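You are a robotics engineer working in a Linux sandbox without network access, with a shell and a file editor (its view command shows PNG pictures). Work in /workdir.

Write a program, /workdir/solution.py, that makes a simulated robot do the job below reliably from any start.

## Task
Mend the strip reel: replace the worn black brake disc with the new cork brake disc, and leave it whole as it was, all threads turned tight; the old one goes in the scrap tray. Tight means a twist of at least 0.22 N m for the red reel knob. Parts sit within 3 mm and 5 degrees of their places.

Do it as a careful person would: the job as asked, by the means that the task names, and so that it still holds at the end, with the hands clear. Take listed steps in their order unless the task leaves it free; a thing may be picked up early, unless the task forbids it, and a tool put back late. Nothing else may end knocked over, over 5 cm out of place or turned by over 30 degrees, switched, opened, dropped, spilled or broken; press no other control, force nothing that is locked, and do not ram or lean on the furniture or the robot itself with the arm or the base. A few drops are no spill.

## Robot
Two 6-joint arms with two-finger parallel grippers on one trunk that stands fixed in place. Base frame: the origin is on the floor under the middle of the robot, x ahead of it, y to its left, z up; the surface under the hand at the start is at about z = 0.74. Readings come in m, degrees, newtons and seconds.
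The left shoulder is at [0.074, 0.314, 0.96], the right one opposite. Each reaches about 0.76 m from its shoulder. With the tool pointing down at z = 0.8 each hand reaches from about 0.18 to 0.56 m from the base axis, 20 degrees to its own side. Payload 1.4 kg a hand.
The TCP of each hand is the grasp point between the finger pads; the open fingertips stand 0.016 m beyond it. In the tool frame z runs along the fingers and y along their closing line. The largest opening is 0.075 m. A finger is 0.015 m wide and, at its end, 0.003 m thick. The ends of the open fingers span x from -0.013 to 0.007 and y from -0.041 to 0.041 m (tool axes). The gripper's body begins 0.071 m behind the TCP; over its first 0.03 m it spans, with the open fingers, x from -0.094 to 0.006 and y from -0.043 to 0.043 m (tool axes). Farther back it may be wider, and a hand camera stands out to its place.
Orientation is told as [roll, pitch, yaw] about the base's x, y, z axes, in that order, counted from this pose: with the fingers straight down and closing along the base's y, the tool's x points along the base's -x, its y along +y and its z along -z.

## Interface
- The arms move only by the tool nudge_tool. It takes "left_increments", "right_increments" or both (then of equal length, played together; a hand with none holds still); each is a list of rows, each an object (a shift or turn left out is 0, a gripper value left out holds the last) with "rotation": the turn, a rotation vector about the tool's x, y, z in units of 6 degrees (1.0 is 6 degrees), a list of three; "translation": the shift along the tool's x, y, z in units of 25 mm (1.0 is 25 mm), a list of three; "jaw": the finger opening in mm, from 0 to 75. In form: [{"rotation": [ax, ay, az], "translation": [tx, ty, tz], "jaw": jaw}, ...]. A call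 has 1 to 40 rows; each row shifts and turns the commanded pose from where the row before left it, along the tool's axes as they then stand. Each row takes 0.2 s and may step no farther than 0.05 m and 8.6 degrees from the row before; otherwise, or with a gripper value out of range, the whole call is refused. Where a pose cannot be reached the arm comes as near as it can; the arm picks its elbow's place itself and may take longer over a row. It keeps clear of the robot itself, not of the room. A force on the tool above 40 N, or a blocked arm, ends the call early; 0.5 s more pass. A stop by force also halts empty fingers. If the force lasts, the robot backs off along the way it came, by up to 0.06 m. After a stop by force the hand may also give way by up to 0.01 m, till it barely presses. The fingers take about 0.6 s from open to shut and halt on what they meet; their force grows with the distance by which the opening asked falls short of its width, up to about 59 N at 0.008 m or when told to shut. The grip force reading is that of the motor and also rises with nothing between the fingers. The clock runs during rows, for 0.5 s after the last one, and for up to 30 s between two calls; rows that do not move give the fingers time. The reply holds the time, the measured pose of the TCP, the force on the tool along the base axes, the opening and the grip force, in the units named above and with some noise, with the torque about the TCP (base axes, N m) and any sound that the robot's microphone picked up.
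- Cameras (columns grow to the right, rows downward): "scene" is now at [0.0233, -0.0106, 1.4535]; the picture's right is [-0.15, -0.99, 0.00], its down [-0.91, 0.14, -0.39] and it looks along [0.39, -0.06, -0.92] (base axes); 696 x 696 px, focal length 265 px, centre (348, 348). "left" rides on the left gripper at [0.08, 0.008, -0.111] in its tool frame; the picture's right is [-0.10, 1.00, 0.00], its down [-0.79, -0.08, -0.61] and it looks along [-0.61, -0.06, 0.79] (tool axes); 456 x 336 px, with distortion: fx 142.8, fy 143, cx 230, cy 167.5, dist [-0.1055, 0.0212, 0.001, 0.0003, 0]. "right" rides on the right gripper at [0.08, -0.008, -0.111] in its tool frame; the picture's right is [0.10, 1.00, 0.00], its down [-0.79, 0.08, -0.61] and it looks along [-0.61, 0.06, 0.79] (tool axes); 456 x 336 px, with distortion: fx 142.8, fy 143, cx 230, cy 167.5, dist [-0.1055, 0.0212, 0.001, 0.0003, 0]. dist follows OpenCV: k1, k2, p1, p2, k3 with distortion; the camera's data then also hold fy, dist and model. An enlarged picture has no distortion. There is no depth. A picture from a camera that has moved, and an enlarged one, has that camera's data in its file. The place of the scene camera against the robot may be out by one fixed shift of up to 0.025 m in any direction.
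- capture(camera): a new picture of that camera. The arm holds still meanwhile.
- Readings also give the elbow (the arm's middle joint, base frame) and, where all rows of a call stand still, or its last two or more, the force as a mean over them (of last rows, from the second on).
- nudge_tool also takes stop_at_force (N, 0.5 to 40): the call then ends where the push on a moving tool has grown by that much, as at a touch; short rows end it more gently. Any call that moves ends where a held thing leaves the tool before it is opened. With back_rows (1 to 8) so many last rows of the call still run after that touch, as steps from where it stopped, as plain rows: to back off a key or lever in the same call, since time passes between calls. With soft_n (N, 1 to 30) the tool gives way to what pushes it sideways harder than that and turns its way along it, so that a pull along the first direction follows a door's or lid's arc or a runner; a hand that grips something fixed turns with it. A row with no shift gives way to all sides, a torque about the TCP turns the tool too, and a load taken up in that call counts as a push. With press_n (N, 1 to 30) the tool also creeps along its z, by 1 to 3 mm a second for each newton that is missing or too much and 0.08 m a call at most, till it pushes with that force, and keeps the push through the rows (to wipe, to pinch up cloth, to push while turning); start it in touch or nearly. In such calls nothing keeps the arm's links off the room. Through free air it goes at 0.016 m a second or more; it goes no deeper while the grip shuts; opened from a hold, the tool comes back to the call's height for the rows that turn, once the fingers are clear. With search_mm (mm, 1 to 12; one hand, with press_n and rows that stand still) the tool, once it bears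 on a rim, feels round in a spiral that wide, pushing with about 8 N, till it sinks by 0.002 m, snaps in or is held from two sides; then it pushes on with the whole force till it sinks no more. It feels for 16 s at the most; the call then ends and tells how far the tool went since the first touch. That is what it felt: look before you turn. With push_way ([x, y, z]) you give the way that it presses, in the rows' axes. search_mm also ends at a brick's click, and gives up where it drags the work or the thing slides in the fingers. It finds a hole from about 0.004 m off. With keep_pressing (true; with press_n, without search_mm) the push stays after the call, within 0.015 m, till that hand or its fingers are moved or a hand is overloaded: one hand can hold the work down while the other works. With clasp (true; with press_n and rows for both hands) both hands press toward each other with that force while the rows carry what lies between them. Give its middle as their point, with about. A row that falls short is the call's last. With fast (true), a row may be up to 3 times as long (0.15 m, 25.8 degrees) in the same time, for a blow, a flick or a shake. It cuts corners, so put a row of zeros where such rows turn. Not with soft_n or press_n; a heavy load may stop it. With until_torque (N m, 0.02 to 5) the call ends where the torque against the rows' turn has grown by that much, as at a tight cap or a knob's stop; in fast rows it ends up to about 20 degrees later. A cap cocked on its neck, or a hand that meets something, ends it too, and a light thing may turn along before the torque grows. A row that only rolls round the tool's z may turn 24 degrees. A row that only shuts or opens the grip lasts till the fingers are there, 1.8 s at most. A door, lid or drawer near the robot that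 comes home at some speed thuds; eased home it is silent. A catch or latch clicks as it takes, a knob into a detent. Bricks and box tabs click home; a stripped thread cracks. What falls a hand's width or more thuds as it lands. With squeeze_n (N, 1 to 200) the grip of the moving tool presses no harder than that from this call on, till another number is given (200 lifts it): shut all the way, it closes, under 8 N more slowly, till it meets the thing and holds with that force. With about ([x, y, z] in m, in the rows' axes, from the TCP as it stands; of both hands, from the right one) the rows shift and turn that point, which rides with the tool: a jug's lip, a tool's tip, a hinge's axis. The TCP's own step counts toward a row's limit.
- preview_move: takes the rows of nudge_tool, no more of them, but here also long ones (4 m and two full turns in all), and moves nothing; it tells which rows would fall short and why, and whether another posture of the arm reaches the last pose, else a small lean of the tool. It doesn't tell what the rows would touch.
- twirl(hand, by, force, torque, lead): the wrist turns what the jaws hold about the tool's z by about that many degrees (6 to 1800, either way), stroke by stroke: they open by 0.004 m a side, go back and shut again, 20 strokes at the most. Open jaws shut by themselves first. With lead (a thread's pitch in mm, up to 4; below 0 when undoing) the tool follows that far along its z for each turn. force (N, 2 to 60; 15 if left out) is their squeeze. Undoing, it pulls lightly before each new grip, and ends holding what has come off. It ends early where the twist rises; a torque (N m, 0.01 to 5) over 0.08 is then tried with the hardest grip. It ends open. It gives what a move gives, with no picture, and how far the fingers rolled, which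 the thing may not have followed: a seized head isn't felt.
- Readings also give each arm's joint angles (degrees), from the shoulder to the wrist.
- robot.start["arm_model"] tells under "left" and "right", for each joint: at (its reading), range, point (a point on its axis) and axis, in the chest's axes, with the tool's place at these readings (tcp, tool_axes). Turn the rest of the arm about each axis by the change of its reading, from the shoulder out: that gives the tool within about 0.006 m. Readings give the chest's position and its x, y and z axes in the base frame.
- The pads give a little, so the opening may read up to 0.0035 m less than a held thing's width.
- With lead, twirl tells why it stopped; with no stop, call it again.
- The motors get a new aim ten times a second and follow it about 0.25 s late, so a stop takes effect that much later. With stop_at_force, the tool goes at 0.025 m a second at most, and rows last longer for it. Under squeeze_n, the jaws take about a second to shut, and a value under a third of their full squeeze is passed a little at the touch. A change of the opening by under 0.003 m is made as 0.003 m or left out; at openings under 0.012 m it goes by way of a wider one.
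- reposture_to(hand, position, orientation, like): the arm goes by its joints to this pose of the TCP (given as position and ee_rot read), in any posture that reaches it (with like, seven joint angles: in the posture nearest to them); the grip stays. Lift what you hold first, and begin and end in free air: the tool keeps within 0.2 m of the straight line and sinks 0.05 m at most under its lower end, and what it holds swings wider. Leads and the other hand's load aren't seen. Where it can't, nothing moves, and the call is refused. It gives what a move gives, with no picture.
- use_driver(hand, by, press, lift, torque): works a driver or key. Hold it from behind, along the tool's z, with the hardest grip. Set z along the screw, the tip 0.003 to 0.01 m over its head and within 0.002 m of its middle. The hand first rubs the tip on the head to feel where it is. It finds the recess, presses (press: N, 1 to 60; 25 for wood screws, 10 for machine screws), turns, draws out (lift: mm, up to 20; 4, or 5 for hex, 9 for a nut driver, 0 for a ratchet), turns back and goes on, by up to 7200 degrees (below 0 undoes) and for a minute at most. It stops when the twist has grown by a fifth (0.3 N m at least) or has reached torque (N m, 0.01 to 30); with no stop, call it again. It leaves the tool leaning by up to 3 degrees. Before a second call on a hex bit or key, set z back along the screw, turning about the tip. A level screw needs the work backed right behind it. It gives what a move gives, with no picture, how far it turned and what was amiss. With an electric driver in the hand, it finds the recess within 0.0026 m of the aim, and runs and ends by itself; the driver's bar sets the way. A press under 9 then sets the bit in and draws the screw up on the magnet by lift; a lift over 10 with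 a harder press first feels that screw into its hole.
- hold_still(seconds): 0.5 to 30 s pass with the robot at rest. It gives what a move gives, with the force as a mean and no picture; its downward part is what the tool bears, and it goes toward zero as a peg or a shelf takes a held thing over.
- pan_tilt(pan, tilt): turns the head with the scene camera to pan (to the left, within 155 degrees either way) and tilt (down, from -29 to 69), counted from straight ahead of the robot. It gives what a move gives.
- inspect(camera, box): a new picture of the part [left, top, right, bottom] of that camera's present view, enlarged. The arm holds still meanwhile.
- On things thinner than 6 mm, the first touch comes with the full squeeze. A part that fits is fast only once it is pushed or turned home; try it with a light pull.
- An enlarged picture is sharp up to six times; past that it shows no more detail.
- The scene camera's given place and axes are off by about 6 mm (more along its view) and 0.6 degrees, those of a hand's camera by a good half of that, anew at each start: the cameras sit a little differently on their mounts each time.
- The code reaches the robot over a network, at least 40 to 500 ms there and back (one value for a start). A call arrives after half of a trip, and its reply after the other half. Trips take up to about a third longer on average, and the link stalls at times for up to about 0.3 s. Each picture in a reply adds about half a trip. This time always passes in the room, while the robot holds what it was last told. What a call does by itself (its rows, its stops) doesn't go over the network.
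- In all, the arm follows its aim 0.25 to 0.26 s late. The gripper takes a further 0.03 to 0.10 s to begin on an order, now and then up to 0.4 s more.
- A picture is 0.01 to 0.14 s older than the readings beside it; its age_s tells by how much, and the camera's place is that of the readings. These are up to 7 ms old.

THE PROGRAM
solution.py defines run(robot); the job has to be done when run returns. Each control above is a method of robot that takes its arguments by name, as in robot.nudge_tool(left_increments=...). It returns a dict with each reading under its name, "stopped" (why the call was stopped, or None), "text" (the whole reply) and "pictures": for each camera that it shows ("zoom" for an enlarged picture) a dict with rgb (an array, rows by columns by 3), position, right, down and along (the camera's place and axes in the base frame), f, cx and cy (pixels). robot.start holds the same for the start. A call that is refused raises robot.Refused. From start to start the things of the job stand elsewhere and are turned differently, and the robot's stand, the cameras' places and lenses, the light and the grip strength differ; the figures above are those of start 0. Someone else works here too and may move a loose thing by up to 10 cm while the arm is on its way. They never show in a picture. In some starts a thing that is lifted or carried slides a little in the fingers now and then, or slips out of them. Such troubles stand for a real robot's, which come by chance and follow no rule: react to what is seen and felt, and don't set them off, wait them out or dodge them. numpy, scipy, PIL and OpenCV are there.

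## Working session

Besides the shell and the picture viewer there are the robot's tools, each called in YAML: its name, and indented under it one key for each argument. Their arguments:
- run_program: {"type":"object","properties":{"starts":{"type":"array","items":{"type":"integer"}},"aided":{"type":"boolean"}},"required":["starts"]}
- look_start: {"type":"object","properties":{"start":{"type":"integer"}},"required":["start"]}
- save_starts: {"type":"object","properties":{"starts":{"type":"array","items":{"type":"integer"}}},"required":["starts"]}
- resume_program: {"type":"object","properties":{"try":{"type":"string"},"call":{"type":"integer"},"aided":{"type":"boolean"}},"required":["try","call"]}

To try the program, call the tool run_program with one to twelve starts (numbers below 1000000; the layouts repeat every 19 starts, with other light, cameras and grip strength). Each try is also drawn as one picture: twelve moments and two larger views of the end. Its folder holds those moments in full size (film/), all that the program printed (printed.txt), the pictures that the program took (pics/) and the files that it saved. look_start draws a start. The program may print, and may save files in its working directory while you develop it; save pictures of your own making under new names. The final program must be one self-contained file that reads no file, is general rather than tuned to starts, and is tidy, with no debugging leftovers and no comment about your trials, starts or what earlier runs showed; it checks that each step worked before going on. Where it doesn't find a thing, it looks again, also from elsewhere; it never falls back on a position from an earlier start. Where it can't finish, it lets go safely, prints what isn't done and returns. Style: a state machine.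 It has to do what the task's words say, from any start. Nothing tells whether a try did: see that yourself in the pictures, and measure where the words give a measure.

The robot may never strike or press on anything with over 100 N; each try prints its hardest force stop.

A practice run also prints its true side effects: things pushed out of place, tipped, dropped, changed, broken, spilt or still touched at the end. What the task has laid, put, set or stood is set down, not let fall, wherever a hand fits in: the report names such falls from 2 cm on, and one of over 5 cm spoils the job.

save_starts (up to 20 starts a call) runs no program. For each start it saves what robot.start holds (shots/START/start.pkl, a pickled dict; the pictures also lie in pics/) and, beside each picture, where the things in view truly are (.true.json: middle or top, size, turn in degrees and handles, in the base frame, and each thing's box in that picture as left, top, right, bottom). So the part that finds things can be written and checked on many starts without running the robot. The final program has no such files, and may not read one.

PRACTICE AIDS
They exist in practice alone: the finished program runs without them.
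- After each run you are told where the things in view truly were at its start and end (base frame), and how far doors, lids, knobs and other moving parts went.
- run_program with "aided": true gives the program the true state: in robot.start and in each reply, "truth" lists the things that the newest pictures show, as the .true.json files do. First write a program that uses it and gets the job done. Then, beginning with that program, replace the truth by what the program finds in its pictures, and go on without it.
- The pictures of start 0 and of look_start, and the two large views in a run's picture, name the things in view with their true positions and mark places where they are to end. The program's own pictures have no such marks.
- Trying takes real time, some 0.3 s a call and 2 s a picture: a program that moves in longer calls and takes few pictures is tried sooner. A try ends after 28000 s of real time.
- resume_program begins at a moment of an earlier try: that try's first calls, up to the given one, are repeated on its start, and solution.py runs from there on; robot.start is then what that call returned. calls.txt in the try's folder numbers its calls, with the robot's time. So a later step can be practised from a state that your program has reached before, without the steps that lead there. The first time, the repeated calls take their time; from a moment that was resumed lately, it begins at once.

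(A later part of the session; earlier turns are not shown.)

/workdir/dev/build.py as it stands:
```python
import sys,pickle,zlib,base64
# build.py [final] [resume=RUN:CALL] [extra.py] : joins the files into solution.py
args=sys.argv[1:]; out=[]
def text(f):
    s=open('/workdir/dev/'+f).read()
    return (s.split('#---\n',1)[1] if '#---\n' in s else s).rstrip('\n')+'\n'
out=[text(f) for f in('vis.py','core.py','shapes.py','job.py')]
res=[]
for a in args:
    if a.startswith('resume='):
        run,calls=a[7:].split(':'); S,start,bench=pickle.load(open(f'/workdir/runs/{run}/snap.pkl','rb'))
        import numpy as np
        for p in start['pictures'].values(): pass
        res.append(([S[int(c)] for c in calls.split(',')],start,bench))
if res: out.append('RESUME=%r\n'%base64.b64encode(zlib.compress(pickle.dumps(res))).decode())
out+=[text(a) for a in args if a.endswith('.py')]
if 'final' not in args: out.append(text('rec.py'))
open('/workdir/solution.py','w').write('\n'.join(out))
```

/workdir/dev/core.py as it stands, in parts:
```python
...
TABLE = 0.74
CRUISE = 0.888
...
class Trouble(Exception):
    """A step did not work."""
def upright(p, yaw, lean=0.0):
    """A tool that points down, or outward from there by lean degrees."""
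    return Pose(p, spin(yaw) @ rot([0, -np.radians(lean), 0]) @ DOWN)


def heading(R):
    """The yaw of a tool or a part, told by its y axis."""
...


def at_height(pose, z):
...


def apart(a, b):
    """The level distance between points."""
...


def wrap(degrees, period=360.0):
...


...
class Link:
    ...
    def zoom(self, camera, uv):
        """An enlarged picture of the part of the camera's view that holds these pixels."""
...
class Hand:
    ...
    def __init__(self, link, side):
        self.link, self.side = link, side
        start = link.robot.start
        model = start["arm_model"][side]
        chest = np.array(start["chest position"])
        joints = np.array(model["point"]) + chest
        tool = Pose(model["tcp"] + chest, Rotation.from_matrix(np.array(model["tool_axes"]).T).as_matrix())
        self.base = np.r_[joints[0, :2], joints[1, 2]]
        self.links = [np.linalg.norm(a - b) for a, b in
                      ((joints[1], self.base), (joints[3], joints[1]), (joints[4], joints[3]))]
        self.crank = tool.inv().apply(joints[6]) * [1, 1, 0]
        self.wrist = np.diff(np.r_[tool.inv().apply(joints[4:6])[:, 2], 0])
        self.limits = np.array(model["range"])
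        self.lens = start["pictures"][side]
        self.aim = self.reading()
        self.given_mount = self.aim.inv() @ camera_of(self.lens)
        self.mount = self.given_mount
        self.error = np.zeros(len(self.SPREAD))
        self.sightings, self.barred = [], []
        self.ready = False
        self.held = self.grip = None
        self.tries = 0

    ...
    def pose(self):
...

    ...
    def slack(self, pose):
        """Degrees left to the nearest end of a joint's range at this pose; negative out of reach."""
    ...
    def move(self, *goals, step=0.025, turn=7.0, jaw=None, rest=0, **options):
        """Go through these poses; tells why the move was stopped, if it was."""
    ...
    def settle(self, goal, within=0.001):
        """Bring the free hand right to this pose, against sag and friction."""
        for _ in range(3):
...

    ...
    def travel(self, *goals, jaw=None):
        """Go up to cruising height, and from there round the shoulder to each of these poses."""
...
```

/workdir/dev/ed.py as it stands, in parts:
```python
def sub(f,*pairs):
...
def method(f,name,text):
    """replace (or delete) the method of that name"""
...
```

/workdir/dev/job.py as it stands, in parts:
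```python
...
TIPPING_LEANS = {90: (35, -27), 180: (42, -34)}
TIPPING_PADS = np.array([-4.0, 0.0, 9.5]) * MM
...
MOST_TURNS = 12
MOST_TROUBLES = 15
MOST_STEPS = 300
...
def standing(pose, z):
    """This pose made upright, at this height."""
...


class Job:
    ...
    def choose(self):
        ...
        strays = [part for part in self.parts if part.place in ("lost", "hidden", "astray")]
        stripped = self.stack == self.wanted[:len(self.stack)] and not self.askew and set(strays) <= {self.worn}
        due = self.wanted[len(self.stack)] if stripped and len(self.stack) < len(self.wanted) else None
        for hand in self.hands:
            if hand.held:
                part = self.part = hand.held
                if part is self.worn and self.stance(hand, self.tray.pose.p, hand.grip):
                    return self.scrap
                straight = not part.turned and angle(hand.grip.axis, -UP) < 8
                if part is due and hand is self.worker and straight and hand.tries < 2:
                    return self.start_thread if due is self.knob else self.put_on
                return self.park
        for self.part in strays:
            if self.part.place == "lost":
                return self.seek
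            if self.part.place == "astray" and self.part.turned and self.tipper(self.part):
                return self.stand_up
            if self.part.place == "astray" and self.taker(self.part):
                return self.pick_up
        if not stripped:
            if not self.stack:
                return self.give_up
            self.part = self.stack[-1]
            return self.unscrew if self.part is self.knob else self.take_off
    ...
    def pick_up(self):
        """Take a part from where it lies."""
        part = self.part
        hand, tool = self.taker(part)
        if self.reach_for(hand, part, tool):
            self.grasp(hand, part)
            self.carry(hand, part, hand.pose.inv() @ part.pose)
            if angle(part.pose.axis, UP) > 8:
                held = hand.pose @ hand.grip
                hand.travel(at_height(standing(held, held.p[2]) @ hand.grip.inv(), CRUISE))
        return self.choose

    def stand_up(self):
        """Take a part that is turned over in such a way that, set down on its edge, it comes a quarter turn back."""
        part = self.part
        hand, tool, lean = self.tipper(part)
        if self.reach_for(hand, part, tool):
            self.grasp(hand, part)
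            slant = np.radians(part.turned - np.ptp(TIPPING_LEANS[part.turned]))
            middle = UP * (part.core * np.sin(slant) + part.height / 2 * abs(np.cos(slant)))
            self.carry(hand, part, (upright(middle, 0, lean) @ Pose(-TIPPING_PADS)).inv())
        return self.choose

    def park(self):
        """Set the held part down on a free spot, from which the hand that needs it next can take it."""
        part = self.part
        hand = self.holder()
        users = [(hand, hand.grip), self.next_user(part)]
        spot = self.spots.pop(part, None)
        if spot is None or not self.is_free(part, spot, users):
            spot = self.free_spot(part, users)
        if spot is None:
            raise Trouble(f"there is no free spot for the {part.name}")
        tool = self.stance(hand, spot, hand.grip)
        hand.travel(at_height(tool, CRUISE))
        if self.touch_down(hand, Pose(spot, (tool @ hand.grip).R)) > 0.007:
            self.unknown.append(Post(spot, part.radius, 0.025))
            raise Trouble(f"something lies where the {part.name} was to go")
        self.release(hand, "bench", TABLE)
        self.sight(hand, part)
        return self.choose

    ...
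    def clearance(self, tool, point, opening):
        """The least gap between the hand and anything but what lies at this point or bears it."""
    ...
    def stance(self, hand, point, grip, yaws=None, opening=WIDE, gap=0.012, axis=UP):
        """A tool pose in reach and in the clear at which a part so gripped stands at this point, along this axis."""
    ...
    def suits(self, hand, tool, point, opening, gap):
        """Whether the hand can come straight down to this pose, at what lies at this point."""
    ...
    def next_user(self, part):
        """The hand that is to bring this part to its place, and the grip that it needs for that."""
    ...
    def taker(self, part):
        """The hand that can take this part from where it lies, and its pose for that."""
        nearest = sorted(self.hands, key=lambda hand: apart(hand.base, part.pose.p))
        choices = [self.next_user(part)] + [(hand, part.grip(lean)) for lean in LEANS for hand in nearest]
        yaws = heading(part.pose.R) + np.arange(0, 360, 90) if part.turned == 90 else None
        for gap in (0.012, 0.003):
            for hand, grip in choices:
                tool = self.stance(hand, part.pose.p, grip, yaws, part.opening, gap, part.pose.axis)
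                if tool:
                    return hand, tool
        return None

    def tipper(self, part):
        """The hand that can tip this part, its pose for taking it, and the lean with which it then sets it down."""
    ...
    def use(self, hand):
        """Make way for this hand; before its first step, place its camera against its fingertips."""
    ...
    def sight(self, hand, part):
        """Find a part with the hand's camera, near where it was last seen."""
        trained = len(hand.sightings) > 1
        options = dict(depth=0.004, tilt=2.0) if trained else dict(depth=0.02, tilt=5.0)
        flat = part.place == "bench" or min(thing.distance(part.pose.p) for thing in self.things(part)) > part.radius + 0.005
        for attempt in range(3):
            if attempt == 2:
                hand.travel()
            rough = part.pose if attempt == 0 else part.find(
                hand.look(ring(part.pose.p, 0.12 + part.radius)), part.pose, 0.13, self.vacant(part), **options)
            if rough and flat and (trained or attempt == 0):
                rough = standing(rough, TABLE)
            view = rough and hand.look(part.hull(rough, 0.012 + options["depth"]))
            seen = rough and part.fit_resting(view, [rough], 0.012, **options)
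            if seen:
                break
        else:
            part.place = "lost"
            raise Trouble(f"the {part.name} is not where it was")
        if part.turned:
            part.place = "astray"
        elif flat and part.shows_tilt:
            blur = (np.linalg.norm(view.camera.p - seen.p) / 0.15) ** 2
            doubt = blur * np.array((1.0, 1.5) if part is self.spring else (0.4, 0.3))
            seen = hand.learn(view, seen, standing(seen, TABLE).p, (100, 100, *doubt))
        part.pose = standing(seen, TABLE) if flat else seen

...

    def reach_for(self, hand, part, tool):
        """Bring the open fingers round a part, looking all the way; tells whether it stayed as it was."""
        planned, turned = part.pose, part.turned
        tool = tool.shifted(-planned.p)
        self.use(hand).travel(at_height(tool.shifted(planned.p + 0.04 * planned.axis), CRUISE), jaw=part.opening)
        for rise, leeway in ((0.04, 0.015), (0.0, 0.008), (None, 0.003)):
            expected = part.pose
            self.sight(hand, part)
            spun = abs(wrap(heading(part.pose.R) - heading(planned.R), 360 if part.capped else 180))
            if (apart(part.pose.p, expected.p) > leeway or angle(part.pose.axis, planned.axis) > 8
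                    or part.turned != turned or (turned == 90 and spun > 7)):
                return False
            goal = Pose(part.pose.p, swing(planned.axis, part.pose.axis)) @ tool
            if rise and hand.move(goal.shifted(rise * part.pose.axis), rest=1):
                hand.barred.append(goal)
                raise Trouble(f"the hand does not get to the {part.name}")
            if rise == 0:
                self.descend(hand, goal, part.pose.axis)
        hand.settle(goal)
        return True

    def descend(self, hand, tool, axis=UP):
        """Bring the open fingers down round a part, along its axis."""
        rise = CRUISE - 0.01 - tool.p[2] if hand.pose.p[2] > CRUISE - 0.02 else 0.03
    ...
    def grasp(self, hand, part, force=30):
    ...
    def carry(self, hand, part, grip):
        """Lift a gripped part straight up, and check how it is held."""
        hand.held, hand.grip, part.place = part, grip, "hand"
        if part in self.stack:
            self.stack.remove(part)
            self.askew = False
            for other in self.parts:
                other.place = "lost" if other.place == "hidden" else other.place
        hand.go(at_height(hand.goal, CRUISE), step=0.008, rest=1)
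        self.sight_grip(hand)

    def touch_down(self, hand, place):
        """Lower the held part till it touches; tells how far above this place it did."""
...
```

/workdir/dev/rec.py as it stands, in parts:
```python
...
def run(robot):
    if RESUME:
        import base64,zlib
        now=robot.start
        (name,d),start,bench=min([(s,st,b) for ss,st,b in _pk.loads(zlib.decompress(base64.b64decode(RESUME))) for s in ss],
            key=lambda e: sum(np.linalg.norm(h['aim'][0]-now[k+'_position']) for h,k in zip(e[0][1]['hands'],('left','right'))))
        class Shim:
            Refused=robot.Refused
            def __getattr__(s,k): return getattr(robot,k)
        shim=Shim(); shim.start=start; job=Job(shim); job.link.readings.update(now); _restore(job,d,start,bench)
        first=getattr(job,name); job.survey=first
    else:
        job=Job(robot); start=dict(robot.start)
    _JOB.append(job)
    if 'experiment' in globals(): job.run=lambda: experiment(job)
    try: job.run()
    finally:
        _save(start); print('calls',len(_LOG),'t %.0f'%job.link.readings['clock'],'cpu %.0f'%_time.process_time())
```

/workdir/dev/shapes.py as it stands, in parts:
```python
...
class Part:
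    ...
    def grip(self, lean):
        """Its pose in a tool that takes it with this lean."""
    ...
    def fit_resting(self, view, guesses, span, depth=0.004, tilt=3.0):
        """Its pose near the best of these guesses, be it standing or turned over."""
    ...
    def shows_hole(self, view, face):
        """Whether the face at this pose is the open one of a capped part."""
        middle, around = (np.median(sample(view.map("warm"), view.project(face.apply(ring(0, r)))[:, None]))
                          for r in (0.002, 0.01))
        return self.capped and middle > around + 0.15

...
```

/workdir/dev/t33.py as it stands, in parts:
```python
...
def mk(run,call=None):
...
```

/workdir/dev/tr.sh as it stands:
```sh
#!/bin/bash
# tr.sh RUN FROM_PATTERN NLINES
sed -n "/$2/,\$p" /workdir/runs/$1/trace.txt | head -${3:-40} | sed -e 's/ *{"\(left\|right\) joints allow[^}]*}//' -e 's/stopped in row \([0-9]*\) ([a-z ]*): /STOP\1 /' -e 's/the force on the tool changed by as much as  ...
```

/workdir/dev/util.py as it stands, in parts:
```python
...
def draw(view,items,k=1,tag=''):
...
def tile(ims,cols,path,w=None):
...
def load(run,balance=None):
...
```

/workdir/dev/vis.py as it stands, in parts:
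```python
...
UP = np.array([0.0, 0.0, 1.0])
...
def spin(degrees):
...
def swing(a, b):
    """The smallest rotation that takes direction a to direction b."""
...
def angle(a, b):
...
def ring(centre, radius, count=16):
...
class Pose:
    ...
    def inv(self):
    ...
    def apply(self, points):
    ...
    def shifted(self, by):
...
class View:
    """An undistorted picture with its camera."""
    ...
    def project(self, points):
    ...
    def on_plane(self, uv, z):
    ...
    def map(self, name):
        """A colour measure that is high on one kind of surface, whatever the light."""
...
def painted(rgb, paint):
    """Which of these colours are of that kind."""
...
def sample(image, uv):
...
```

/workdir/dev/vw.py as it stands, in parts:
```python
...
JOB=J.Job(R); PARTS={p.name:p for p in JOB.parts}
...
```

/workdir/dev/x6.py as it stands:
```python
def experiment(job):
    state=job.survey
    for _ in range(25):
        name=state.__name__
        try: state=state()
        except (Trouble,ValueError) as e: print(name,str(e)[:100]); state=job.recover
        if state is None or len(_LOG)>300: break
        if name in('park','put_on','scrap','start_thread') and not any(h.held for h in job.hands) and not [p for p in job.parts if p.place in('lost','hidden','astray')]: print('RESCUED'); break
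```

View /workdir/v/a.png

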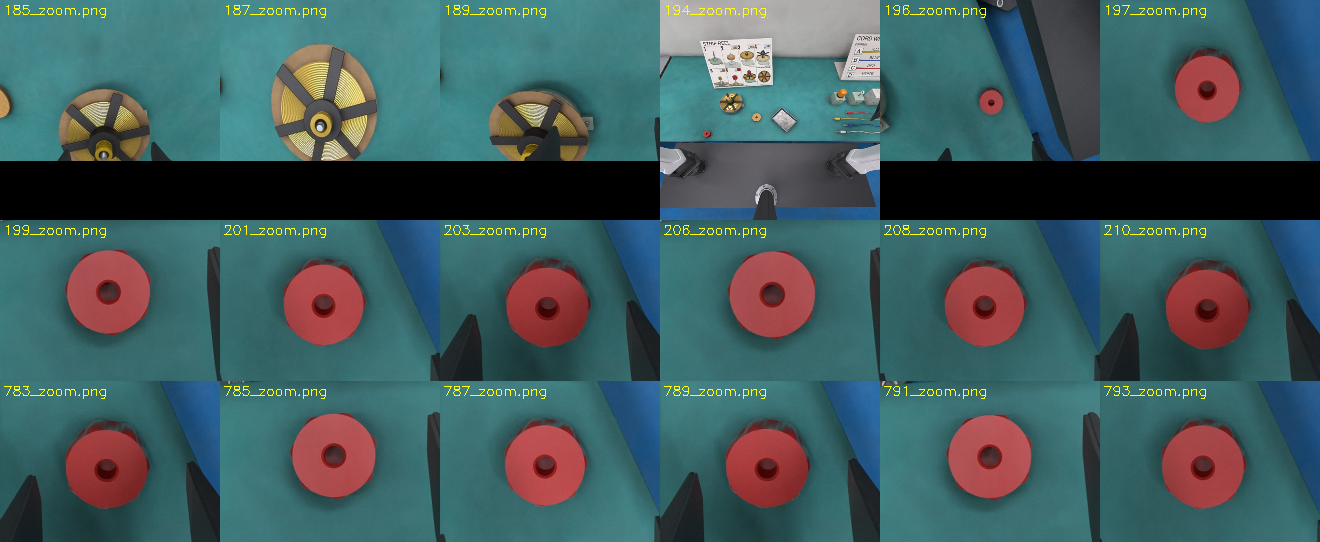

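```bash
cd /workdir/dev; cat > t34.py <<'E'
from util import *
import job as J, json
from vw import JOB
knob=JOB.knob
def feat(v,p):
    face=p@J.Pose(J.UP*knob.height)
    return [np.median(J.sample(v.map(m),v.project(face.apply(J.ring(0,r)))[:,None])) for m in('light','warm') for r in(0.003,0.01)]
fs=sorted(glob.glob('../runs/031_start7/pics/*zoom.png'),key=lambda f:int(f.split('/')[-1].split('_')[0]))
for f in fs[21:28]:
    d=json.load(open(f[:-3]+'json')); d['rgb']=cv2.imread(f)[...,::-1].copy(); v=J.View(d)
    h,w=d['rgb'].shape[:2]; m=J.painted(v.rgb,'red'); uv=np.argwhere(m).mean(0)[::-1]; g=v.on_plane(uv,0.757); g[2]=0.74
    p=knob.fit_resting(v,[J.Pose(g)],0.012,depth=0.01); print(f[-12:],p.p*1e3,knob.turned,np.array(feat(v,p)))
ims=[]
for run in('024_start65','024_start70','024_start72','015_start60','024_start74'):
    log,V=load(run); F=[]
    for v in V:
        for n,p,g in v.fits:
            if 'knob' in n and p is not None:
                F.append(feat(v,J.Pose(*p)))
                if len(F) in(1,5): ims.append(draw(v,[],1,run))
    F=np.array(F); print(run,len(F),(F[:,0]-F[:,1]).round(2),(F[:,2]-F[:,3]).round(2))
tile(ims,5,'../v/a.png',260)
E
python3 t34.py
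```

```text
197_zoom.png [232.77 348.01 735.82] 180 [4.36 5.2  2.28 1.17]
199_zoom.png [228.12 347.98 742.21] 0 [4.42 5.21 0.77 1.07]
201_zoom.png [231.24 346.54 737.36] 0 [4.55 5.24 1.85 1.22]
203_zoom.png [231.54 347.41 736.42] 180 [4.35 5.07 2.28 1.4 ]
206_zoom.png [228.1  347.75 742.72] 0 [4.41 5.2  0.74 1.07]
208_zoom.png [231.13 346.46 737.85] 0 [4.47 5.18 2.07 1.21]
210_zoom.png [231.81 347.09 736.55] 180 [4.33 5.04 2.3  1.42]
024_start65 10 [-0.02 -0.01  0.08 -0.    0.01  0.04  0.03  0.11  0.01 -0.01] [ 0.04  0.14  0.09  0.02 -0.02  0.02  0.08  0.1   0.1   0.01]
024_start70 10 [-0.04  0.09  0.09  0.01  0.01 -0.02  0.    0.09  0.1  -0.01] [0.04 0.1  0.11 0.07 0.02 0.06 0.09 0.1  0.17 0.04]
024_start72 10 [-0.01 -0.03  0.12  0.02  0.01  0.02  0.05  0.08 -0.01 -0.  ] [ 0.05  0.02  0.17  0.04 -0.04  0.03  0.08  0.08  0.01  0.05]
015_start60 9 [ 0.12  0.09  0.01 -0.    0.01  0.05  0.12  0.1  -0.03] [0.12 0.08 0.04 0.   0.03 0.02 0.1  0.15 0.07]
024_start74 10 [-0.01  0.08  0.03 -0.02  0.    0.    0.05  0.1   0.08 -0.02] [ 0.05  0.12  0.07  0.04 -0.05 -0.01  0.05  0.04  0.1   0.04]
```

View /workdir/v/a.png

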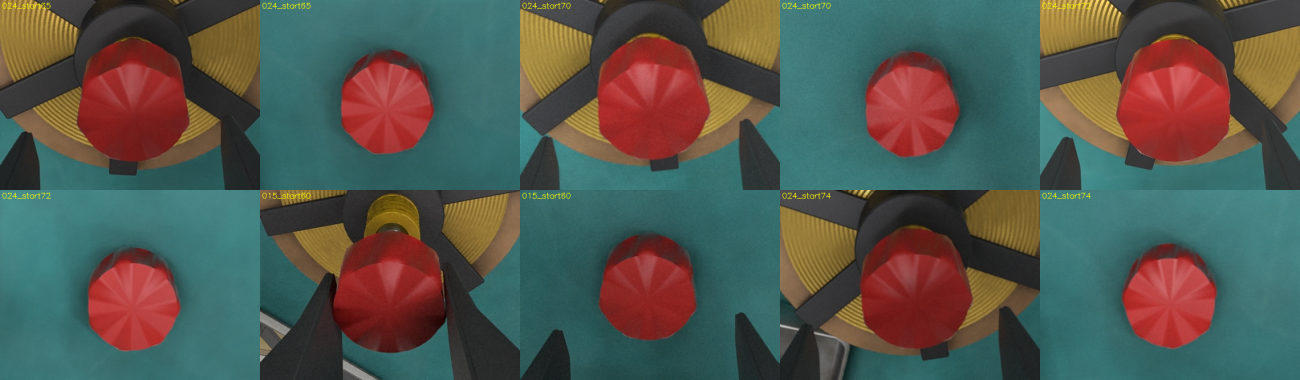

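```bash
cd /workdir/dev; python3 - <<'E'
from ed import *
sub('shapes.py',('''view.map("warm"), view.project(face.apply(ring(0, r)))[:, None]))
                          for r in (0.002, 0.01))
        return self.capped and middle > around + 0.15''','''view.map("light"), view.project(face.apply(ring(0, r)))[:, None]))
                          for r in (0.003, 0.01))
        return self.capped and middle < around - 0.3'''))
method('job.py','reach_for','''
    def reach_for(self, hand, part, tool):
        """Bring the open fingers round a part, looking all the way."""
        planned, turned = part.pose, part.turned
        tool = tool.shifted(-planned.p)
        self.use(hand).travel(at_height(tool.shifted(planned.p + 0.04 * planned.axis), CRUISE), jaw=part.opening)
        for rise, leeway in ((0.04, 0.015), (0.0, 0.008), (None, 0.003)):
            expected = part.pose
            self.sight(hand, part)
            goal = Pose(part.pose.p, swing(planned.axis, part.pose.axis)) @ tool
            spun = abs(wrap(heading(part.pose.R) - heading(planned.R), 360 if part.capped else 180))
            if angle(part.pose.axis, planned.axis) > 8 or part.turned != turned or (turned == 90 and spun > 7):
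                hand.barred.append(goal)
                raise Trouble(f"the {part.name} does not lie as it seemed to")
            if apart(part.pose.p, expected.p) > leeway:
                raise Trouble(f"the {part.name} lies a little way off")
            if rise and hand.move(goal.shifted(rise * part.pose.axis), rest=1):
                hand.barred.append(goal)
                raise Trouble(f"the hand does not get to the {part.name}")
            if rise == 0:
                self.descend(hand, goal, part.pose.axis)
        hand.settle(goal)
''')
sub('job.py',
('''        if self.reach_for(hand, part, tool):
            self.grasp(hand, part)
            self.carry(hand, part, hand.pose.inv() @ part.pose)
            if angle(part.pose.axis, UP) > 8:
                held = hand.pose @ hand.grip
                hand.travel(at_height(standing(held, held.p[2]) @ hand.grip.inv(), CRUISE))
''','''        self.reach_for(hand, part, tool)
        self.grasp(hand, part)
        self.carry(hand, part, hand.pose.inv() @ part.pose)
        if angle(part.pose.axis, UP) > 8:
            held = hand.pose @ hand.grip
            hand.travel(at_height(standing(held, held.p[2]) @ hand.grip.inv(), CRUISE))
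'''),
('''        if self.reach_for(hand, part, tool):
            self.grasp(hand, part)
            slant = np.radians(part.turned - np.ptp(TIPPING_LEANS[part.turned]))
            middle = UP * (part.core * np.sin(slant) + part.height / 2 * abs(np.cos(slant)))
            self.carry(hand, part, (upright(middle, 0, lean) @ Pose(-TIPPING_PADS)).inv())
''','''        self.reach_for(hand, part, tool)
        self.grasp(hand, part)
        slant = np.radians(part.turned - np.ptp(TIPPING_LEANS[part.turned]))
        middle = UP * (part.core * np.sin(slant) + part.height / 2 * abs(np.cos(slant)))
        self.carry(hand, part, (upright(middle, 0, lean) @ Pose(-TIPPING_PADS)).inv())
'''),
('''(tool @ hand.grip).R)) > 0.007:''','''(tool @ hand.grip).R)) > (0.011 if part.turned else 0.007):'''),
('''        if part.turned:
            part.place = "astray"
        elif flat''','''        if part.turned:
            part.place = "astray"
            if flat and trained:
                sight = view.camera.p - seen.p
                seen = seen.shifted(sight * (TABLE - seen.p[2]) / sight[2])
        elif flat'''),
('MOST_TROUBLES = 15','MOST_TROUBLES = 25'),
)
E
python3 build.py resume=025_start2:312 resume=025_start7:126,170,308 resume=025_start1:293 x6.py
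```

```text
(no output)
```

resume_program:
  try: "025_start7"
  call: 126

```text
start 7: the program ran to its end; ended at 448 s after 104 calls; force stops 0; side effects: reel knob is still touched; picture: runs/033_start7/film.png
truly, at the start (base frame, m): new cork brake disc middle [0.341, 0.068, 0.745], turned 25.0 degrees; brass coil reel middle [0.427, 0.23, 0.799], turned -90.0 degrees; black star keeper middle [0.427, 0.23, 0.806], turned -90.0 degrees; red reel knob middle [0.427, 0.23, 0.848], turned -90.0 degrees; scrap tray top [0.325, -0.104, 0.744], turned -135.0 degrees; yellow plug middle [0.335, -0.442, 0.747], turned 1.0 degrees; scrap tray middle [0.325, -0.104, 0.752], turned -135.0 degrees; white plug middle [0.251, -0.442, 0.747], turned 1.0 degrees; strip reel leaflet middle [0.678, 0.181, 0.873], turned -85.0 degrees
truly, at the end (base frame, m): new cork brake disc middle [0.341, 0.068, 0.745], turned 25.0 degrees; brass coil reel middle [0.427, 0.23, 0.799], turned -90.0 degrees; black star keeper middle [0.427, 0.23, 0.806], turned -90.0 degrees; yellow brake spring middle [0.427, 0.23, 0.828], turned -89.0 degrees; red reel knob middle [0.492, 0.457, 0.761], turned 76.0 degrees; scrap tray top [0.325, -0.104, 0.744], turned -135.0 degrees; white plug middle [0.251, -0.442, 0.747], turned 1.0 degrees; yellow plug middle [0.335, -0.442, 0.747], turned 1.0 degrees; strip reel leaflet middle [0.678, 0.181, 0.873], turned -85.0 degrees
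park something lies where the red reel knob was to go
park something lies where the red reel knob was to go
park something lies where the red reel knob was to go
park something lies where the red reel knob was to go
park something lies where the red reel knob was to go
calls 104 t 448 cpu 11
```

resume_program:
  try: "025_start1"
  call: 293

```text
start 1: the program ran to its end; ended at 649 s after 51 calls; force stops 0; side effects: none; picture: runs/034_start1/film.png
truly, at the start (base frame, m): new cork brake disc middle [0.473, -0.183, 0.745], turned -26.0 degrees; brass coil reel middle [0.427, 0.13, 0.799], turned -90.0 degrees; black star keeper middle [0.427, 0.13, 0.806], turned -90.0 degrees; yellow brake spring middle [0.427, 0.13, 0.828], turned -90.0 degrees; red reel knob middle [0.427, 0.13, 0.848], turned -90.0 degrees; scrap tray top [0.311, -0.014, 0.744], turned 46.0 degrees; scrap tray middle [0.311, -0.014, 0.752], turned 46.0 degrees; strip reel leaflet middle [0.638, 0.166, 0.873], turned -97.0 degrees
truly, at the end (base frame, m): new cork brake disc middle [0.427, 0.129, 0.781], turned 36.0 degrees; brass coil reel middle [0.428, 0.13, 0.799], turned -83.0 degrees; red reel knob middle [0.317, 0.202, 0.75], turned 101.0 degrees; worn black brake disc middle [0.306, -0.017, 0.749], turned -10.0 degrees; scrap tray top [0.311, -0.014, 0.744], turned 46.0 degrees; strip reel leaflet middle [0.638, 0.166, 0.873], turned -97.0 degrees; scrap tray middle [0.311, -0.014, 0.752], turned 46.0 degrees; white plug middle [0.251, -0.542, 0.747], turned 0.0 degrees; yellow plug middle [0.335, -0.542, 0.747], turned 0.0 degrees
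RESCUED
calls 51 t 649 cpu 3
```

resume_program:
  try: "025_start2"
  call: 312

```text
start 2: the program ran to its end; ended at 748 s after 80 calls; force stops 1, the hardest at 40 N; side effects: none; picture: runs/035_start2/film.png
truly, at the start (base frame, m): new cork brake disc middle [0.251, -0.21, 0.745], turned 169.0 degrees; brass coil reel middle [0.377, 0.18, 0.799], turned -90.0 degrees; black star keeper middle [0.377, 0.18, 0.806], turned -90.0 degrees; yellow brake spring middle [0.377, 0.18, 0.828], turned -90.0 degrees; red reel knob middle [0.377, 0.18, 0.848], turned -90.0 degrees; scrap tray top [0.313, 0.005, 0.744], turned -14.0 degrees; scrap tray middle [0.313, 0.005, 0.752], turned -14.0 degrees; strip reel leaflet middle [0.624, 0.152, 0.873], turned -77.0 degrees
truly, at the end (base frame, m): new cork brake disc middle [0.436, -0.003, 0.745], turned -129.0 degrees; brass coil reel middle [0.377, 0.18, 0.799], turned -90.0 degrees; black star keeper middle [0.417, 0.518, 0.752], turned -35.0 degrees; yellow brake spring middle [0.442, 0.071, 0.75], turned -97.0 degrees; red reel knob middle [0.358, 0.502, 0.753], turned 139.0 degrees; scrap tray top [0.313, 0.005, 0.744], turned -14.0 degrees; white plug middle [0.201, -0.492, 0.747], turned 0.0 degrees; yellow plug middle [0.285, -0.492, 0.747], turned 0.0 degrees; scrap tray middle [0.313, 0.005, 0.752], turned -14.0 degrees; strip reel leaflet middle [0.645, 0.162, 0.873], turned -82.0 degrees
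pick_up the brass coil reel is not where it was
pick_up the brass coil reel is not where it was
pick_up the brass coil reel is not where it was
pick_up the brass coil reel is not where it was
pick_up the brass coil reel is not where it was
calls 80 t 748 cpu 13
```

```bash
cd /workdir/dev; grep -E '^==|!!|fit |stopped' ../runs/035_start2/trace.txt | cut -c1-170 | head -40; echo; grep -nE '^==|DROP|!!|leant' ../runs/025_start2/trace.txt | cut -c1-150 | tail -32
```

```text
== seek reel call 0 t632
   fit v1 reel NONE 
   fit v3 reel NONE 
   fit v5 reel NONE 
   fit v7 reel NONE 
   fit v9 reel NONE 
   fit v11 reel NONE 
   fit v13 reel NONE 
   fit v15 reel NONE 
   fit v17 reel NONE  
   fit v19 reel NONE  
   fit v20 reel NONE  
   fit v22 reel NONE  
   fit v23 reel NONE  
   fit v24 reel NONE  
   fit v27 reel [366.  188.5 791.3] d [-6.  -4.3 51.3] tilt [-19.   23.9] yaw -5  
== pick_up reel call 43 t702
   fit v28 reel NONE  
   fit v29 reel NONE  
   fit v29 reel NONE  
   fit v30 reel NONE  
   fit v30 reel NONE  
!! the brass coil reel is not where it was
== recover reel call 48 t708
== seek reel call 48 t708
   fit v32 reel [362.8 183.1 791.4] d [-3.2  4.7 51.4] tilt [-32.4  20.3] yaw -10  
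== pick_up reel call 51 t712
   fit v33 reel NONE  
   fit v34 reel NONE  
   fit v34 reel NONE  
   fit v34 reel NONE  
   fit v34 reel NONE  
   fit v35 reel NONE  
   fit v35 reel NONE  
   fit v35 reel NONE  
   fit v35 reel NONE  
!! the brass coil reel is not where it was
== recover reel call 56 t718
== seek reel call 56 t718
   fit v37 reel [362.6 182.4 791.7] d [-10.2   9.2  51.7] tilt [-33.4  19.5] yaw -10  

120:== recover knob call 116 t289
122:== seek knob call 117 t291
125:== take_off spring call 121 t298
137:== park spring call 132 t318
146:== take_off keeper call 140 t330
159:== park keeper call 152 t350
161:!! the left hand was stopped on its way: stopped in row 3 (left hand): the held thing left the tool; the commanded pose is now the measured one
162:== recover keeper call 153 t352
164:== seek keeper call 154 t354
168:== take_off keeper call 157 t355
179:== park keeper call 167 t371
188:== take_off reel call 175 t386
197:!! the left hand was stopped on its way: stopped in row 7 (left hand): the held thing left the tool; the commanded pose is now the measured one
198:== recover reel call 183 t402
200:== seek reel call 184 t404
204:== take_off reel call 187 t405
214:== park reel call 196 t419
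223:== take_off disc call 204 t433
234:== scrap disc call 214 t451
244:== pick_up disc call 226 t469
259:== park disc call 240 t502
268:== pick_up disc call 248 t516
282:== put_on disc call 261 t546
295:== pick_up reel call 273 t569
308:== put_on reel call 285 t588
319:== pick_up keeper call 295 t605
332:== put_on keeper call 307 t626
334:DROP keeper in r=54 -> d 91 z 789 tilt 39
336:!! the left hand was stopped on its way: dropped
337:== recover keeper call 311 t635
339:== seek keeper call 312 t637
389:== give_up keeper call 346 t688
```

```bash
cd /workdir/dev; ./tr.sh 033_start7 '== stand_up' 52 150
```

```text
== stand_up knob call 37 t324
 #38 t330 l n13 p [226.9 351.6 887. ] yaw 0.6 F [0.7, -0.6, 0.2] Tz -0.01 w 54.9 0.1 
 fit v22 knob [221.7 352.3 746.9] d [-3. -0. 6.9] tilt [0. 0.] yaw 0 TURNED 180 
 #40 t332 l n5 p [223.8 351.8 804.1] yaw 0.5 F [0.7, -1.2, -0.3] Tz 0.03 w 54.9 0.1 
 fit v23 knob [222.5 352.7 744.5] d [0.9 0.5 4.5] tilt [ 0. -0.] yaw 0 TURNED 180 
 #42 t334 l n2 p [224.5 352. 792.5] yaw -0.1 F [0.1, -0.8, -0.2] Tz -0.03 w 54.9 0.0 
 #43 t336 l n7 sf6 p [224.4 353.6 763.7] yaw 0.1 F [-0.6, -1.0, -0.3] Tz 0.03 w 54.9 0.1 
 #44 t337 l n2 p [225.1 353.2 762.4] yaw -0.0 F [-0.5, 0.3, 0.5] Tz -0.01 w 54.9 0.1 
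 #45 t338 l n2 p [224.6 352.5 762.5] yaw -0.1 F [-0.4, 0.3, 0.0] Tz 0.0 w 54.9 0.1 
 fit v24 knob [223.5 352. 743.4] d [ 0.9 -0.6 3.4] tilt [ 0. -0.] yaw 0 TURNED 180 
 #47 t339 l n2 p [225.3 352. 762.3] yaw -0.2 F [-0.9, 0.1, -0.9] Tz 0.02 w 54.9 0.0 
 #48 t341 l n2 {'squeeze_n': 30} p [225.5 351.5 762.3] yaw -0.2 F [0.2, 0.5, 0.1] Tz 0.04 w 36.4 30.6 
 #49 t345 l n17 p [226.8 351.6 885.9] yaw -0.2 F [-0.4, 0.3, -1.0] Tz 0.01 w 36.4 30.5 
== park knob call 49 t345
 #50 t349 l n16 p [284.1 294.4 890.7] yaw -63.4 F [0.4, 0.3, 0.1] Tz -0.01 w 36.4 30.7 
 #51 t350 l n5 p [283.1 295.2 798.7] yaw -63.5 F [0.2, 0.0, -0.1] Tz 0.01 w 36.4 30.7 
 #52 t351 l n2 p [285.9 292.6 796.1] yaw -64.1 F [-1.6, -0.6, 0.4] Tz -0.03 w 36.4 30.4 
 #53 t354 l n16 sf4 p [286.5 291.5 765.6] yaw -63.9 F [0.3, 0.1, -0.4] Tz -0.01 w 36.4 30.3 STOP12 force
 #54 t356 l n2 p [287.1 291.6 765.6] yaw -64.0 F [-0.7, -0.1, 0.0] Tz -0.01 w 55.3 0.1 
 #55 t357 l n6 p [286.2 291.7 809.6] yaw -63.9 F [0.0, -0.5, -0.6] Tz -0.03 w 55.3 0.1 
 fit v25 knob [291.1 287.6 739.5] d [ 0.4 4.7 -0.5] tilt [-0. 0.] yaw -63 TURNED 90 
== pick_up knob call 56 t357
 #57 t366 l n33 p [291.5 287.9 888.9] yaw 116.8 F [1.1, -0.3, 0.9] Tz -0.01 w 55.3 0.1 
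 fit v26 knob [288.8 284. 740.4] d [-2. -4.3 0.4] tilt [-0. 0.] yaw -65 TURNED 90 
 #59 t368 l n5 p [289.6 283.7 800.2] yaw 116.7 F [0.1, 0.3, 1.3] Tz 0.01 w 55.3 0.1 
 fit v27 knob [288.9 284.3 739.6] d [ 0.2 0.2 -0.4] tilt [-0. 0.] yaw -65 TURNED 90 
 #61 t369 l n2 p [288.7 283.7 788.8] yaw 117.1 F [-0.2, 0.6, 1.2] Tz 0.01 w 55.3 0.0 
 #62 t372 l n8 sf6 p [287.8 284. 758.6] yaw 117.2 F [0.0, 0.1, -0.2] Tz 0.02 w 55.3 0.0 
 #63 t373 l n2 p [289.2 283.9 758.3] yaw 117.1 F [-0.2, -0.1, 0.5] Tz 0.01 w 55.3 0.1 
 fit v28 knob [289.4 284.1 739. ] d [ 0.3 0. -1. ] tilt [-0. 0.] yaw -66 TURNED 90 
 #65 t375 l n2 {'squeeze_n': 30} p [289.1 284.2 758.1] yaw 117.1 F [0.6, 0.1, 0.4] Tz 0.02 w 36.7 31.1 
 #66 t379 l n18 p [290.4 284.3 886.6] yaw 117.2 F [0.8, -0.8, 0.3] Tz 0.02 w 36.7 28.2 
== park knob call 66 t379
 #67 t384 l n21 p [290.7 285.1 888.5] yaw -3.8 F [-0.2, 0.4, -0.6] Tz -0.01 w 36.7 28.1 
 #68 t386 l n5 p [291.1 284.4 793.7] yaw -4.0 F [-0.2, 0.1, 0.3] Tz 0.04 w 36.7 28.3 
 #69 t387 l n2 p [289.1 284.5 788.4] yaw -3.9 F [0.1, 0.0, -0.7] Tz 0.0 w 36.7 28.2 
 #70 t389 l n16 sf4 p [288.6 284.6 768.3] yaw -3.9 F [1.0, 0.0, 0.7] Tz -0.02 w 36.7 28.3 STOP9 force
 #71 t390 l n2 p [288.6 284.7 768.3] yaw -3.9 F [-0.3, 0.1, 0.3] Tz 0.01 w 55.6 0.0 
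 #72 t392 l n6 p [288.5 284.8 813.1] yaw -3.9 F [0.3, 0.3, -1.4] Tz -0.01 w 55.6 0.1 
 fit v29 knob [285.6 286. 741.1] d [-2.3 1.5 1.1] tilt [ 0. -0.] yaw 175 TURNED 90 
== pick_up knob call 73 t392
 #74 t395 l n6 p [287.5 285.1 887.5] yaw -4.6 F [-0.2, 0.3, -0.3] Tz -0.02 w 55.6 0.1 
 fit v30 knob [285.2 286.2 741.5] d [-0.9 0.3 1.5] tilt [ 0. -0.] yaw 176 TURNED 90 
 #76 t397 l n5 p [287.1 285.9 799.5] yaw -4.7 F [0.4, -1.3, 0.2] Tz -0.02 w 55.6 0.0 
 fit v31 knob [285.9 286.3 740.7] d [0.2 0.1 0.7] tilt [ 0. -0.] yaw 175 TURNED 90 
 #78 t399 l n2 p [285.7 285.7 788.9] yaw -4.7 F [-0.4, -0.6, 1.2] Tz 0.0 w 55.6 0.2 
 #79 t401 l n8 sf6 p [287.2 286.2 757.8] yaw -5.1 F [1.5, -0.3, 0.0] Tz 0.02 w 55.6 0.1 
 #80 t402 l n2 p [285.4 286.6 757.7] yaw -4.7 F [-0.5, 0.6, 0.3] Tz 0.02 w 55.6 0.1 
 #81 t403 l n2 p [286.2 286.5 758.7] yaw -4.7 F [0.6, -0.8, -0.5] Tz -0.01 w 55.6 0.1 
 fit v32 knob [285.7 286.2 740.5] d [-0.5 -0. 0.5] tilt [ 0. -0.] yaw 174 TURNED 90 
 #83 t405 l n2 {'squeeze_n': 30} p [286.1 286.4 758.8] yaw -4.7 F [-0.7, -0.6, -0.7] Tz 0.0 w 36.7 30.7 
 #84 t409 l n18 p [286.7 285.8 888.6] yaw -4.7 F [0.5, -0.4, -0.7] Tz 0.01 w 36.4 26.5 
```

```bash
cd /workdir/dev; sed -n '/#84 /,$p' ../runs/033_start7/trace.txt | sed -e 's/stopped in row \([0-9]*\) ([a-z ]*): /STOP\1 /' -e 's/  */ /g'| cut -c1-130; python3 vw.py 033_start7:25,28,29,32
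```

```text
 #84 t409 l n18 p [286.7 285.8 888.6] yaw -4.7 F [0.5, -0.4, -0.7] Tz 0.01 w 36.4 26.5 
== park knob call 84 t409
 #85 t411 l n3 p [289.8 285.1 888. ] yaw -4.2 F [-1.0, -0.8, -0.5] Tz -0.02 w 36.4 26.6 
 #86 t412 l n5 p [288.3 286.7 793.3] yaw -4.0 F [1.0, -0.5, 0.5] Tz 0.01 w 36.4 26.2 
 #87 t413 l n2 p [289.4 285.1 788.8] yaw -3.6 F [-0.1, 1.1, -0.2] Tz 0.02 w 36.4 26.3 
 #88 t415 l n16 {'stop_at_force': 4} p [289.3 283.7 774.5] yaw -3.6 F [-0.1, -0.2, 0.8] Tz 0.0 w 36.4 26.3 STOP7 the force on the 
!! something lies where the red reel knob was to go
== recover knob call 88 t415
== park knob call 88 t415
 #89 t419 l n15 p [469.8 342.8 886.7] yaw 25.7 F [-0.9, 0.0, -0.4] Tz 0.01 w 36.4 26.6 
 #90 t421 l n5 p [470.2 342.2 796.4] yaw 25.8 F [0.3, 0.0, 0.0] Tz -0.01 w 36.4 26.5 
 #91 t422 l n2 p [469.5 345.8 789. ] yaw 26.2 F [-1.1, 0.5, -1.6] Tz -0.03 w 36.4 26.2 
 #92 t424 l n16 {'stop_at_force': 4} p [468.7 345.6 775.2] yaw 26.2 F [1.7, 0.6, 1.3] Tz 0.01 w 36.4 26.0 STOP7 the force on the t
!! something lies where the red reel knob was to go
== recover knob call 92 t424
== park knob call 92 t424
 #93 t427 l n15 p [394.4 540.7 884.9] yaw 36.1 F [0.4, 0.4, -0.3] Tz -0.05 w 36.4 26.2 
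 #94 t429 l n5 p [394.8 540.7 795.1] yaw 35.9 F [0.9, 0.2, -0.1] Tz 0.02 w 36.4 26.2 
 #95 t430 l n2 p [394.2 539.9 788.7] yaw 35.5 F [-0.9, 0.0, 0.4] Tz -0.01 w 36.4 26.1 
 #96 t432 l n15 {'stop_at_force': 4} p [393.6 539.3 776.8] yaw 35.5 F [-0.8, -0.6, -0.8] Tz -0.02 w 36.4 26.4 STOP7 the force on t
!! something lies where the red reel knob was to go
== recover knob call 96 t432
== park knob call 96 t432
 #97 t434 l n11 p [303. 524.1 886.4] yaw 42.5 F [1.7, 0.9, -0.5] Tz -0.01 w 36.4 26.4 
 #98 t436 l n5 p [305.3 525.3 794.5] yaw 42.4 F [-0.5, 0.1, -0.3] Tz -0.01 w 36.4 27.0 
 #99 t437 l n2 p [304.3 525. 788.7] yaw 42.4 F [-0.7, 0.5, 0.4] Tz -0.04 w 36.4 26.4 
 #100 t439 l n15 {'stop_at_force': 4} p [304. 524. 776.5] yaw 42.6 F [-1.8, 0.2, -0.2] Tz -0.05 w 36.4 26.5 STOP7 the force on the
!! something lies where the red reel knob was to go
== recover knob call 100 t439
== park knob call 100 t439
 #101 t444 l n19 p [486.5 464.4 888.1] yaw -8.6 F [-2.3, -0.7, -0.9] Tz 0.01 w 36.4 26.8 
 #102 t445 l n5 p [485.1 464.7 793.2] yaw -8.7 F [1.4, 0.0, -0.3] Tz 0.0 w 36.4 25.7 
 #103 t446 l n2 p [484.8 464.2 789.4] yaw -8.7 F [0.5, 0.2, 0.7] Tz 0.0 w 36.4 26.2 
 #104 t448 l n16 {'stop_at_force': 4} p [485.4 465.2 777.8] yaw -9.1 F [-0.4, -0.1, 0.3] Tz 0.01 w 36.4 26.5 STOP7 the force on th
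!! something lies where the red reel knob was to go
```

View /workdir/v/a.png

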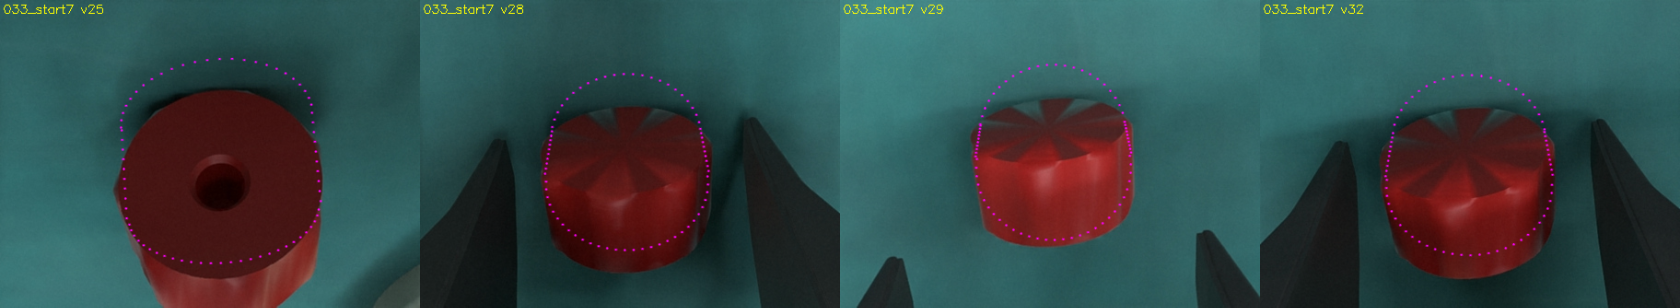

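```bash
cd /workdir/dev; python3 - <<'E'
from ed import *
sub('job.py',
('''        users = [(hand, hand.grip), self.next_user(part)]
''','''        users = [(hand, hand.grip), self.next_user(part)]
        users += [(hand, part.grip(lean)) for lean in TIPPING_LEANS.get(part.turned, ())]
'''),
('(0.011 if part.turned else 0.007)','(0.025 if part.turned else 0.007)'),
('''        yaws = heading(part.pose.R) + np.arange(0, 360, 90) if part.turned == 90 else None
''','''        point, yaws = part.pose.p, None
        if part.turned == 90:
            point, yaws = point + UP * (part.core - 0.009), heading(part.pose.R) + np.arange(0, 360, 90)
'''),
('tool = self.stance(hand, part.pose.p, grip, yaws, part.opening, gap, part.pose.axis)','tool = self.stance(hand, point, grip, yaws, part.opening, gap, part.pose.axis)'),
)
E
python3 - <<'E'
from t33 import *
job=mk('033_start7',56); k=job.knob; h=job.worker
print(k.pose.p,J.heading(k.pose.R),k.turned)
mid=k.pose.p+J.UP*k.core
for take,put in((35,-27),(-27,35)):
    t=J.upright(mid,J.heading(k.pose.R)+180*(take>put),take)@J.Pose(-J.TIPPING_PADS)
    print(take,h.slack(t),h.slack(J.at_height(t,J.CRUISE)),job.clearance(t,k.pose.p,k.opening))
# how many headings/places allow a tip
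import itertools
for x in(0.25,0.3,0.35,0.4,0.45,0.5):
    row=[]
    for hd in range(0,360,30):
        k.pose=J.Pose([x,0.42,0.74],J.spin(hd)); t=job.tipper(k); row.append('.' if t is None else t[0].side[0]+('+' if t[2]<0 else '-'))
    print(x,row)
E
```

```text
[0.29 0.29 0.74] -62.940478463859456 90
35 -19.685545413144922 -19.619097697627353 0.009099645432369189
-27 42.86840044710071 18.819329197477913 -0.008433119779395645
0.25 ['l-', 'l-', 'l-', 'l-', '.', '.', '.', '.', '.', 'l+', 'l+', 'l-']
0.3 ['l-', 'l-', 'l-', 'l-', 'l+', '.', '.', '.', 'l+', 'l+', 'l-', 'l-']
0.35 ['.', '.', '.', 'l-', 'l+', 'l+', 'l+', 'l+', 'l+', 'l+', 'l+', 'l-']
0.4 ['.', '.', '.', 'l-', 'l+', 'l+', 'l+', 'l+', 'l+', '.', 'l+', '.']
0.45 ['.', '.', '.', 'l-', 'l+', 'l+', 'l+', 'l+', 'l+', '.', '.', '.']
0.5 ['.', '.', '.', '.', 'l+', 'l+', 'l+', 'l+', 'l+', 'l+', '.', '.']
```

```bash
cd /workdir/dev; python3 - <<'E'
from ed import *
sub('job.py',
('''        users += [(hand, part.grip(lean)) for lean in TIPPING_LEANS.get(part.turned, ())]
''',''),
('''        tool = self.stance(hand, spot, hand.grip)
        hand.travel(at_height(tool, CRUISE))
        if self.touch_down(hand, Pose(spot, (tool @ hand.grip).R)) > (0.025 if part.turned else 0.007):''',
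'''        handy = [yaw for yaw in range(0, 360, 15) if part.turned and self.tipper(part, Pose(spot, spin(yaw)))]
        tool = self.stance(hand, spot, hand.grip, handy) or self.stance(hand, spot, hand.grip)
        hand.travel(at_height(tool, CRUISE))
        if self.touch_down(hand, Pose(spot, (tool @ hand.grip).R)) > (0.025 if hand.unseen else 0.007):'''),
('''self.part.turned and self.tipper(self.part):''','''self.part.turned and self.tipper(self.part, self.part.pose):'''),
('''        hand, tool, lean = self.tipper(part)''','''        hand, tool, take, put = self.tipper(part, part.pose)'''),
('''        slant = np.radians(part.turned - np.ptp(TIPPING_LEANS[part.turned]))''','''        slant = np.radians(part.turned - abs(take - put))'''),
('''        self.carry(hand, part, (upright(middle, 0, lean) @ Pose(-TIPPING_PADS)).inv())
''','''        self.carry(hand, part, (upright(middle, 180 * (take > put), put) @ Pose(-TIPPING_PADS)).inv())
        part.turned -= 90
'''),
('''        if part.turned:
            return
        for span''','''        if hand.unseen:
            return
        for span'''),
('''        hand.held, hand.grip, part.place = part, grip, "hand"
''','''        hand.held, hand.grip, hand.unseen, part.place = part, grip, bool(part.turned), "hand"
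'''),
('''straight = not part.turned and angle''','''straight = not hand.unseen and angle'''),
)
method('job.py','tipper','''
    def tipper(self, part, pose):
        """The hand that can tip a part that lies so, its pose and lean for taking it, and its lean for setting it down."""
        lies, leans = part.turned == 90, TIPPING_LEANS[part.turned]
        middle = pose.p + UP * (part.core if lies else 0.65 * part.height)
        yaws = heading(pose.R) + np.arange(0, 360, 20 if not lies else 360 if part.capped else 180)
        hands = sorted(self.hands, key=lambda hand: hand is not self.worker)
        for gap, hand, (take, put), yaw in product((0.012, 0.003), hands, (leans, leans[::-1]), yaws):
            tool = upright(middle, yaw + 180 * (take > put), take) @ Pose(-TIPPING_PADS)
            if self.suits(hand, tool, pose.p, part.opening, gap):
                return hand, tool, take, put
        return None
''')
sub('core.py',('''        self.ready = False
''','''        self.ready = self.unseen = False
'''))
sub('rec.py',('''sum(np.linalg.norm(h['aim'][0]-now[k+'_position']) for''','''sum(np.linalg.norm(h['aim'][0]-now[k+'_position']) for'''))
E
python3 build.py resume=025_start7:126 x6.py
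```

```text
(no output)
```

resume_program:
  try: "025_start7"
  call: 126

```text
start 7: the program ran to its end; ended at 393 s after 76 calls; force stops 0; side effects: none; picture: runs/036_start7/film.png
truly, at the start (base frame, m): new cork brake disc middle [0.341, 0.068, 0.745], turned 25.0 degrees; brass coil reel middle [0.427, 0.23, 0.799], turned -90.0 degrees; black star keeper middle [0.427, 0.23, 0.806], turned -90.0 degrees; red reel knob middle [0.427, 0.23, 0.848], turned -90.0 degrees; scrap tray top [0.325, -0.104, 0.744], turned -135.0 degrees; yellow plug middle [0.335, -0.442, 0.747], turned 1.0 degrees; scrap tray middle [0.325, -0.104, 0.752], turned -135.0 degrees; white plug middle [0.251, -0.442, 0.747], turned 1.0 degrees; strip reel leaflet middle [0.678, 0.181, 0.873], turned -85.0 degrees
truly, at the end (base frame, m): new cork brake disc middle [0.341, 0.068, 0.745], turned 25.0 degrees; brass coil reel middle [0.427, 0.23, 0.799], turned -90.0 degrees; black star keeper middle [0.427, 0.23, 0.806], turned -90.0 degrees; yellow brake spring middle [0.427, 0.23, 0.828], turned -89.0 degrees; red reel knob middle [0.295, 0.287, 0.75], turned 177.0 degrees; scrap tray top [0.325, -0.104, 0.744], turned -135.0 degrees; white plug middle [0.251, -0.442, 0.747], turned 1.0 degrees; yellow plug middle [0.335, -0.442, 0.747], turned 1.0 degrees; strip reel leaflet middle [0.678, 0.181, 0.873], turned -85.0 degrees; scrap tray middle [0.325, -0.104, 0.752], turned -135.0 degrees
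RESCUED
calls 76 t 393 cpu 10
```

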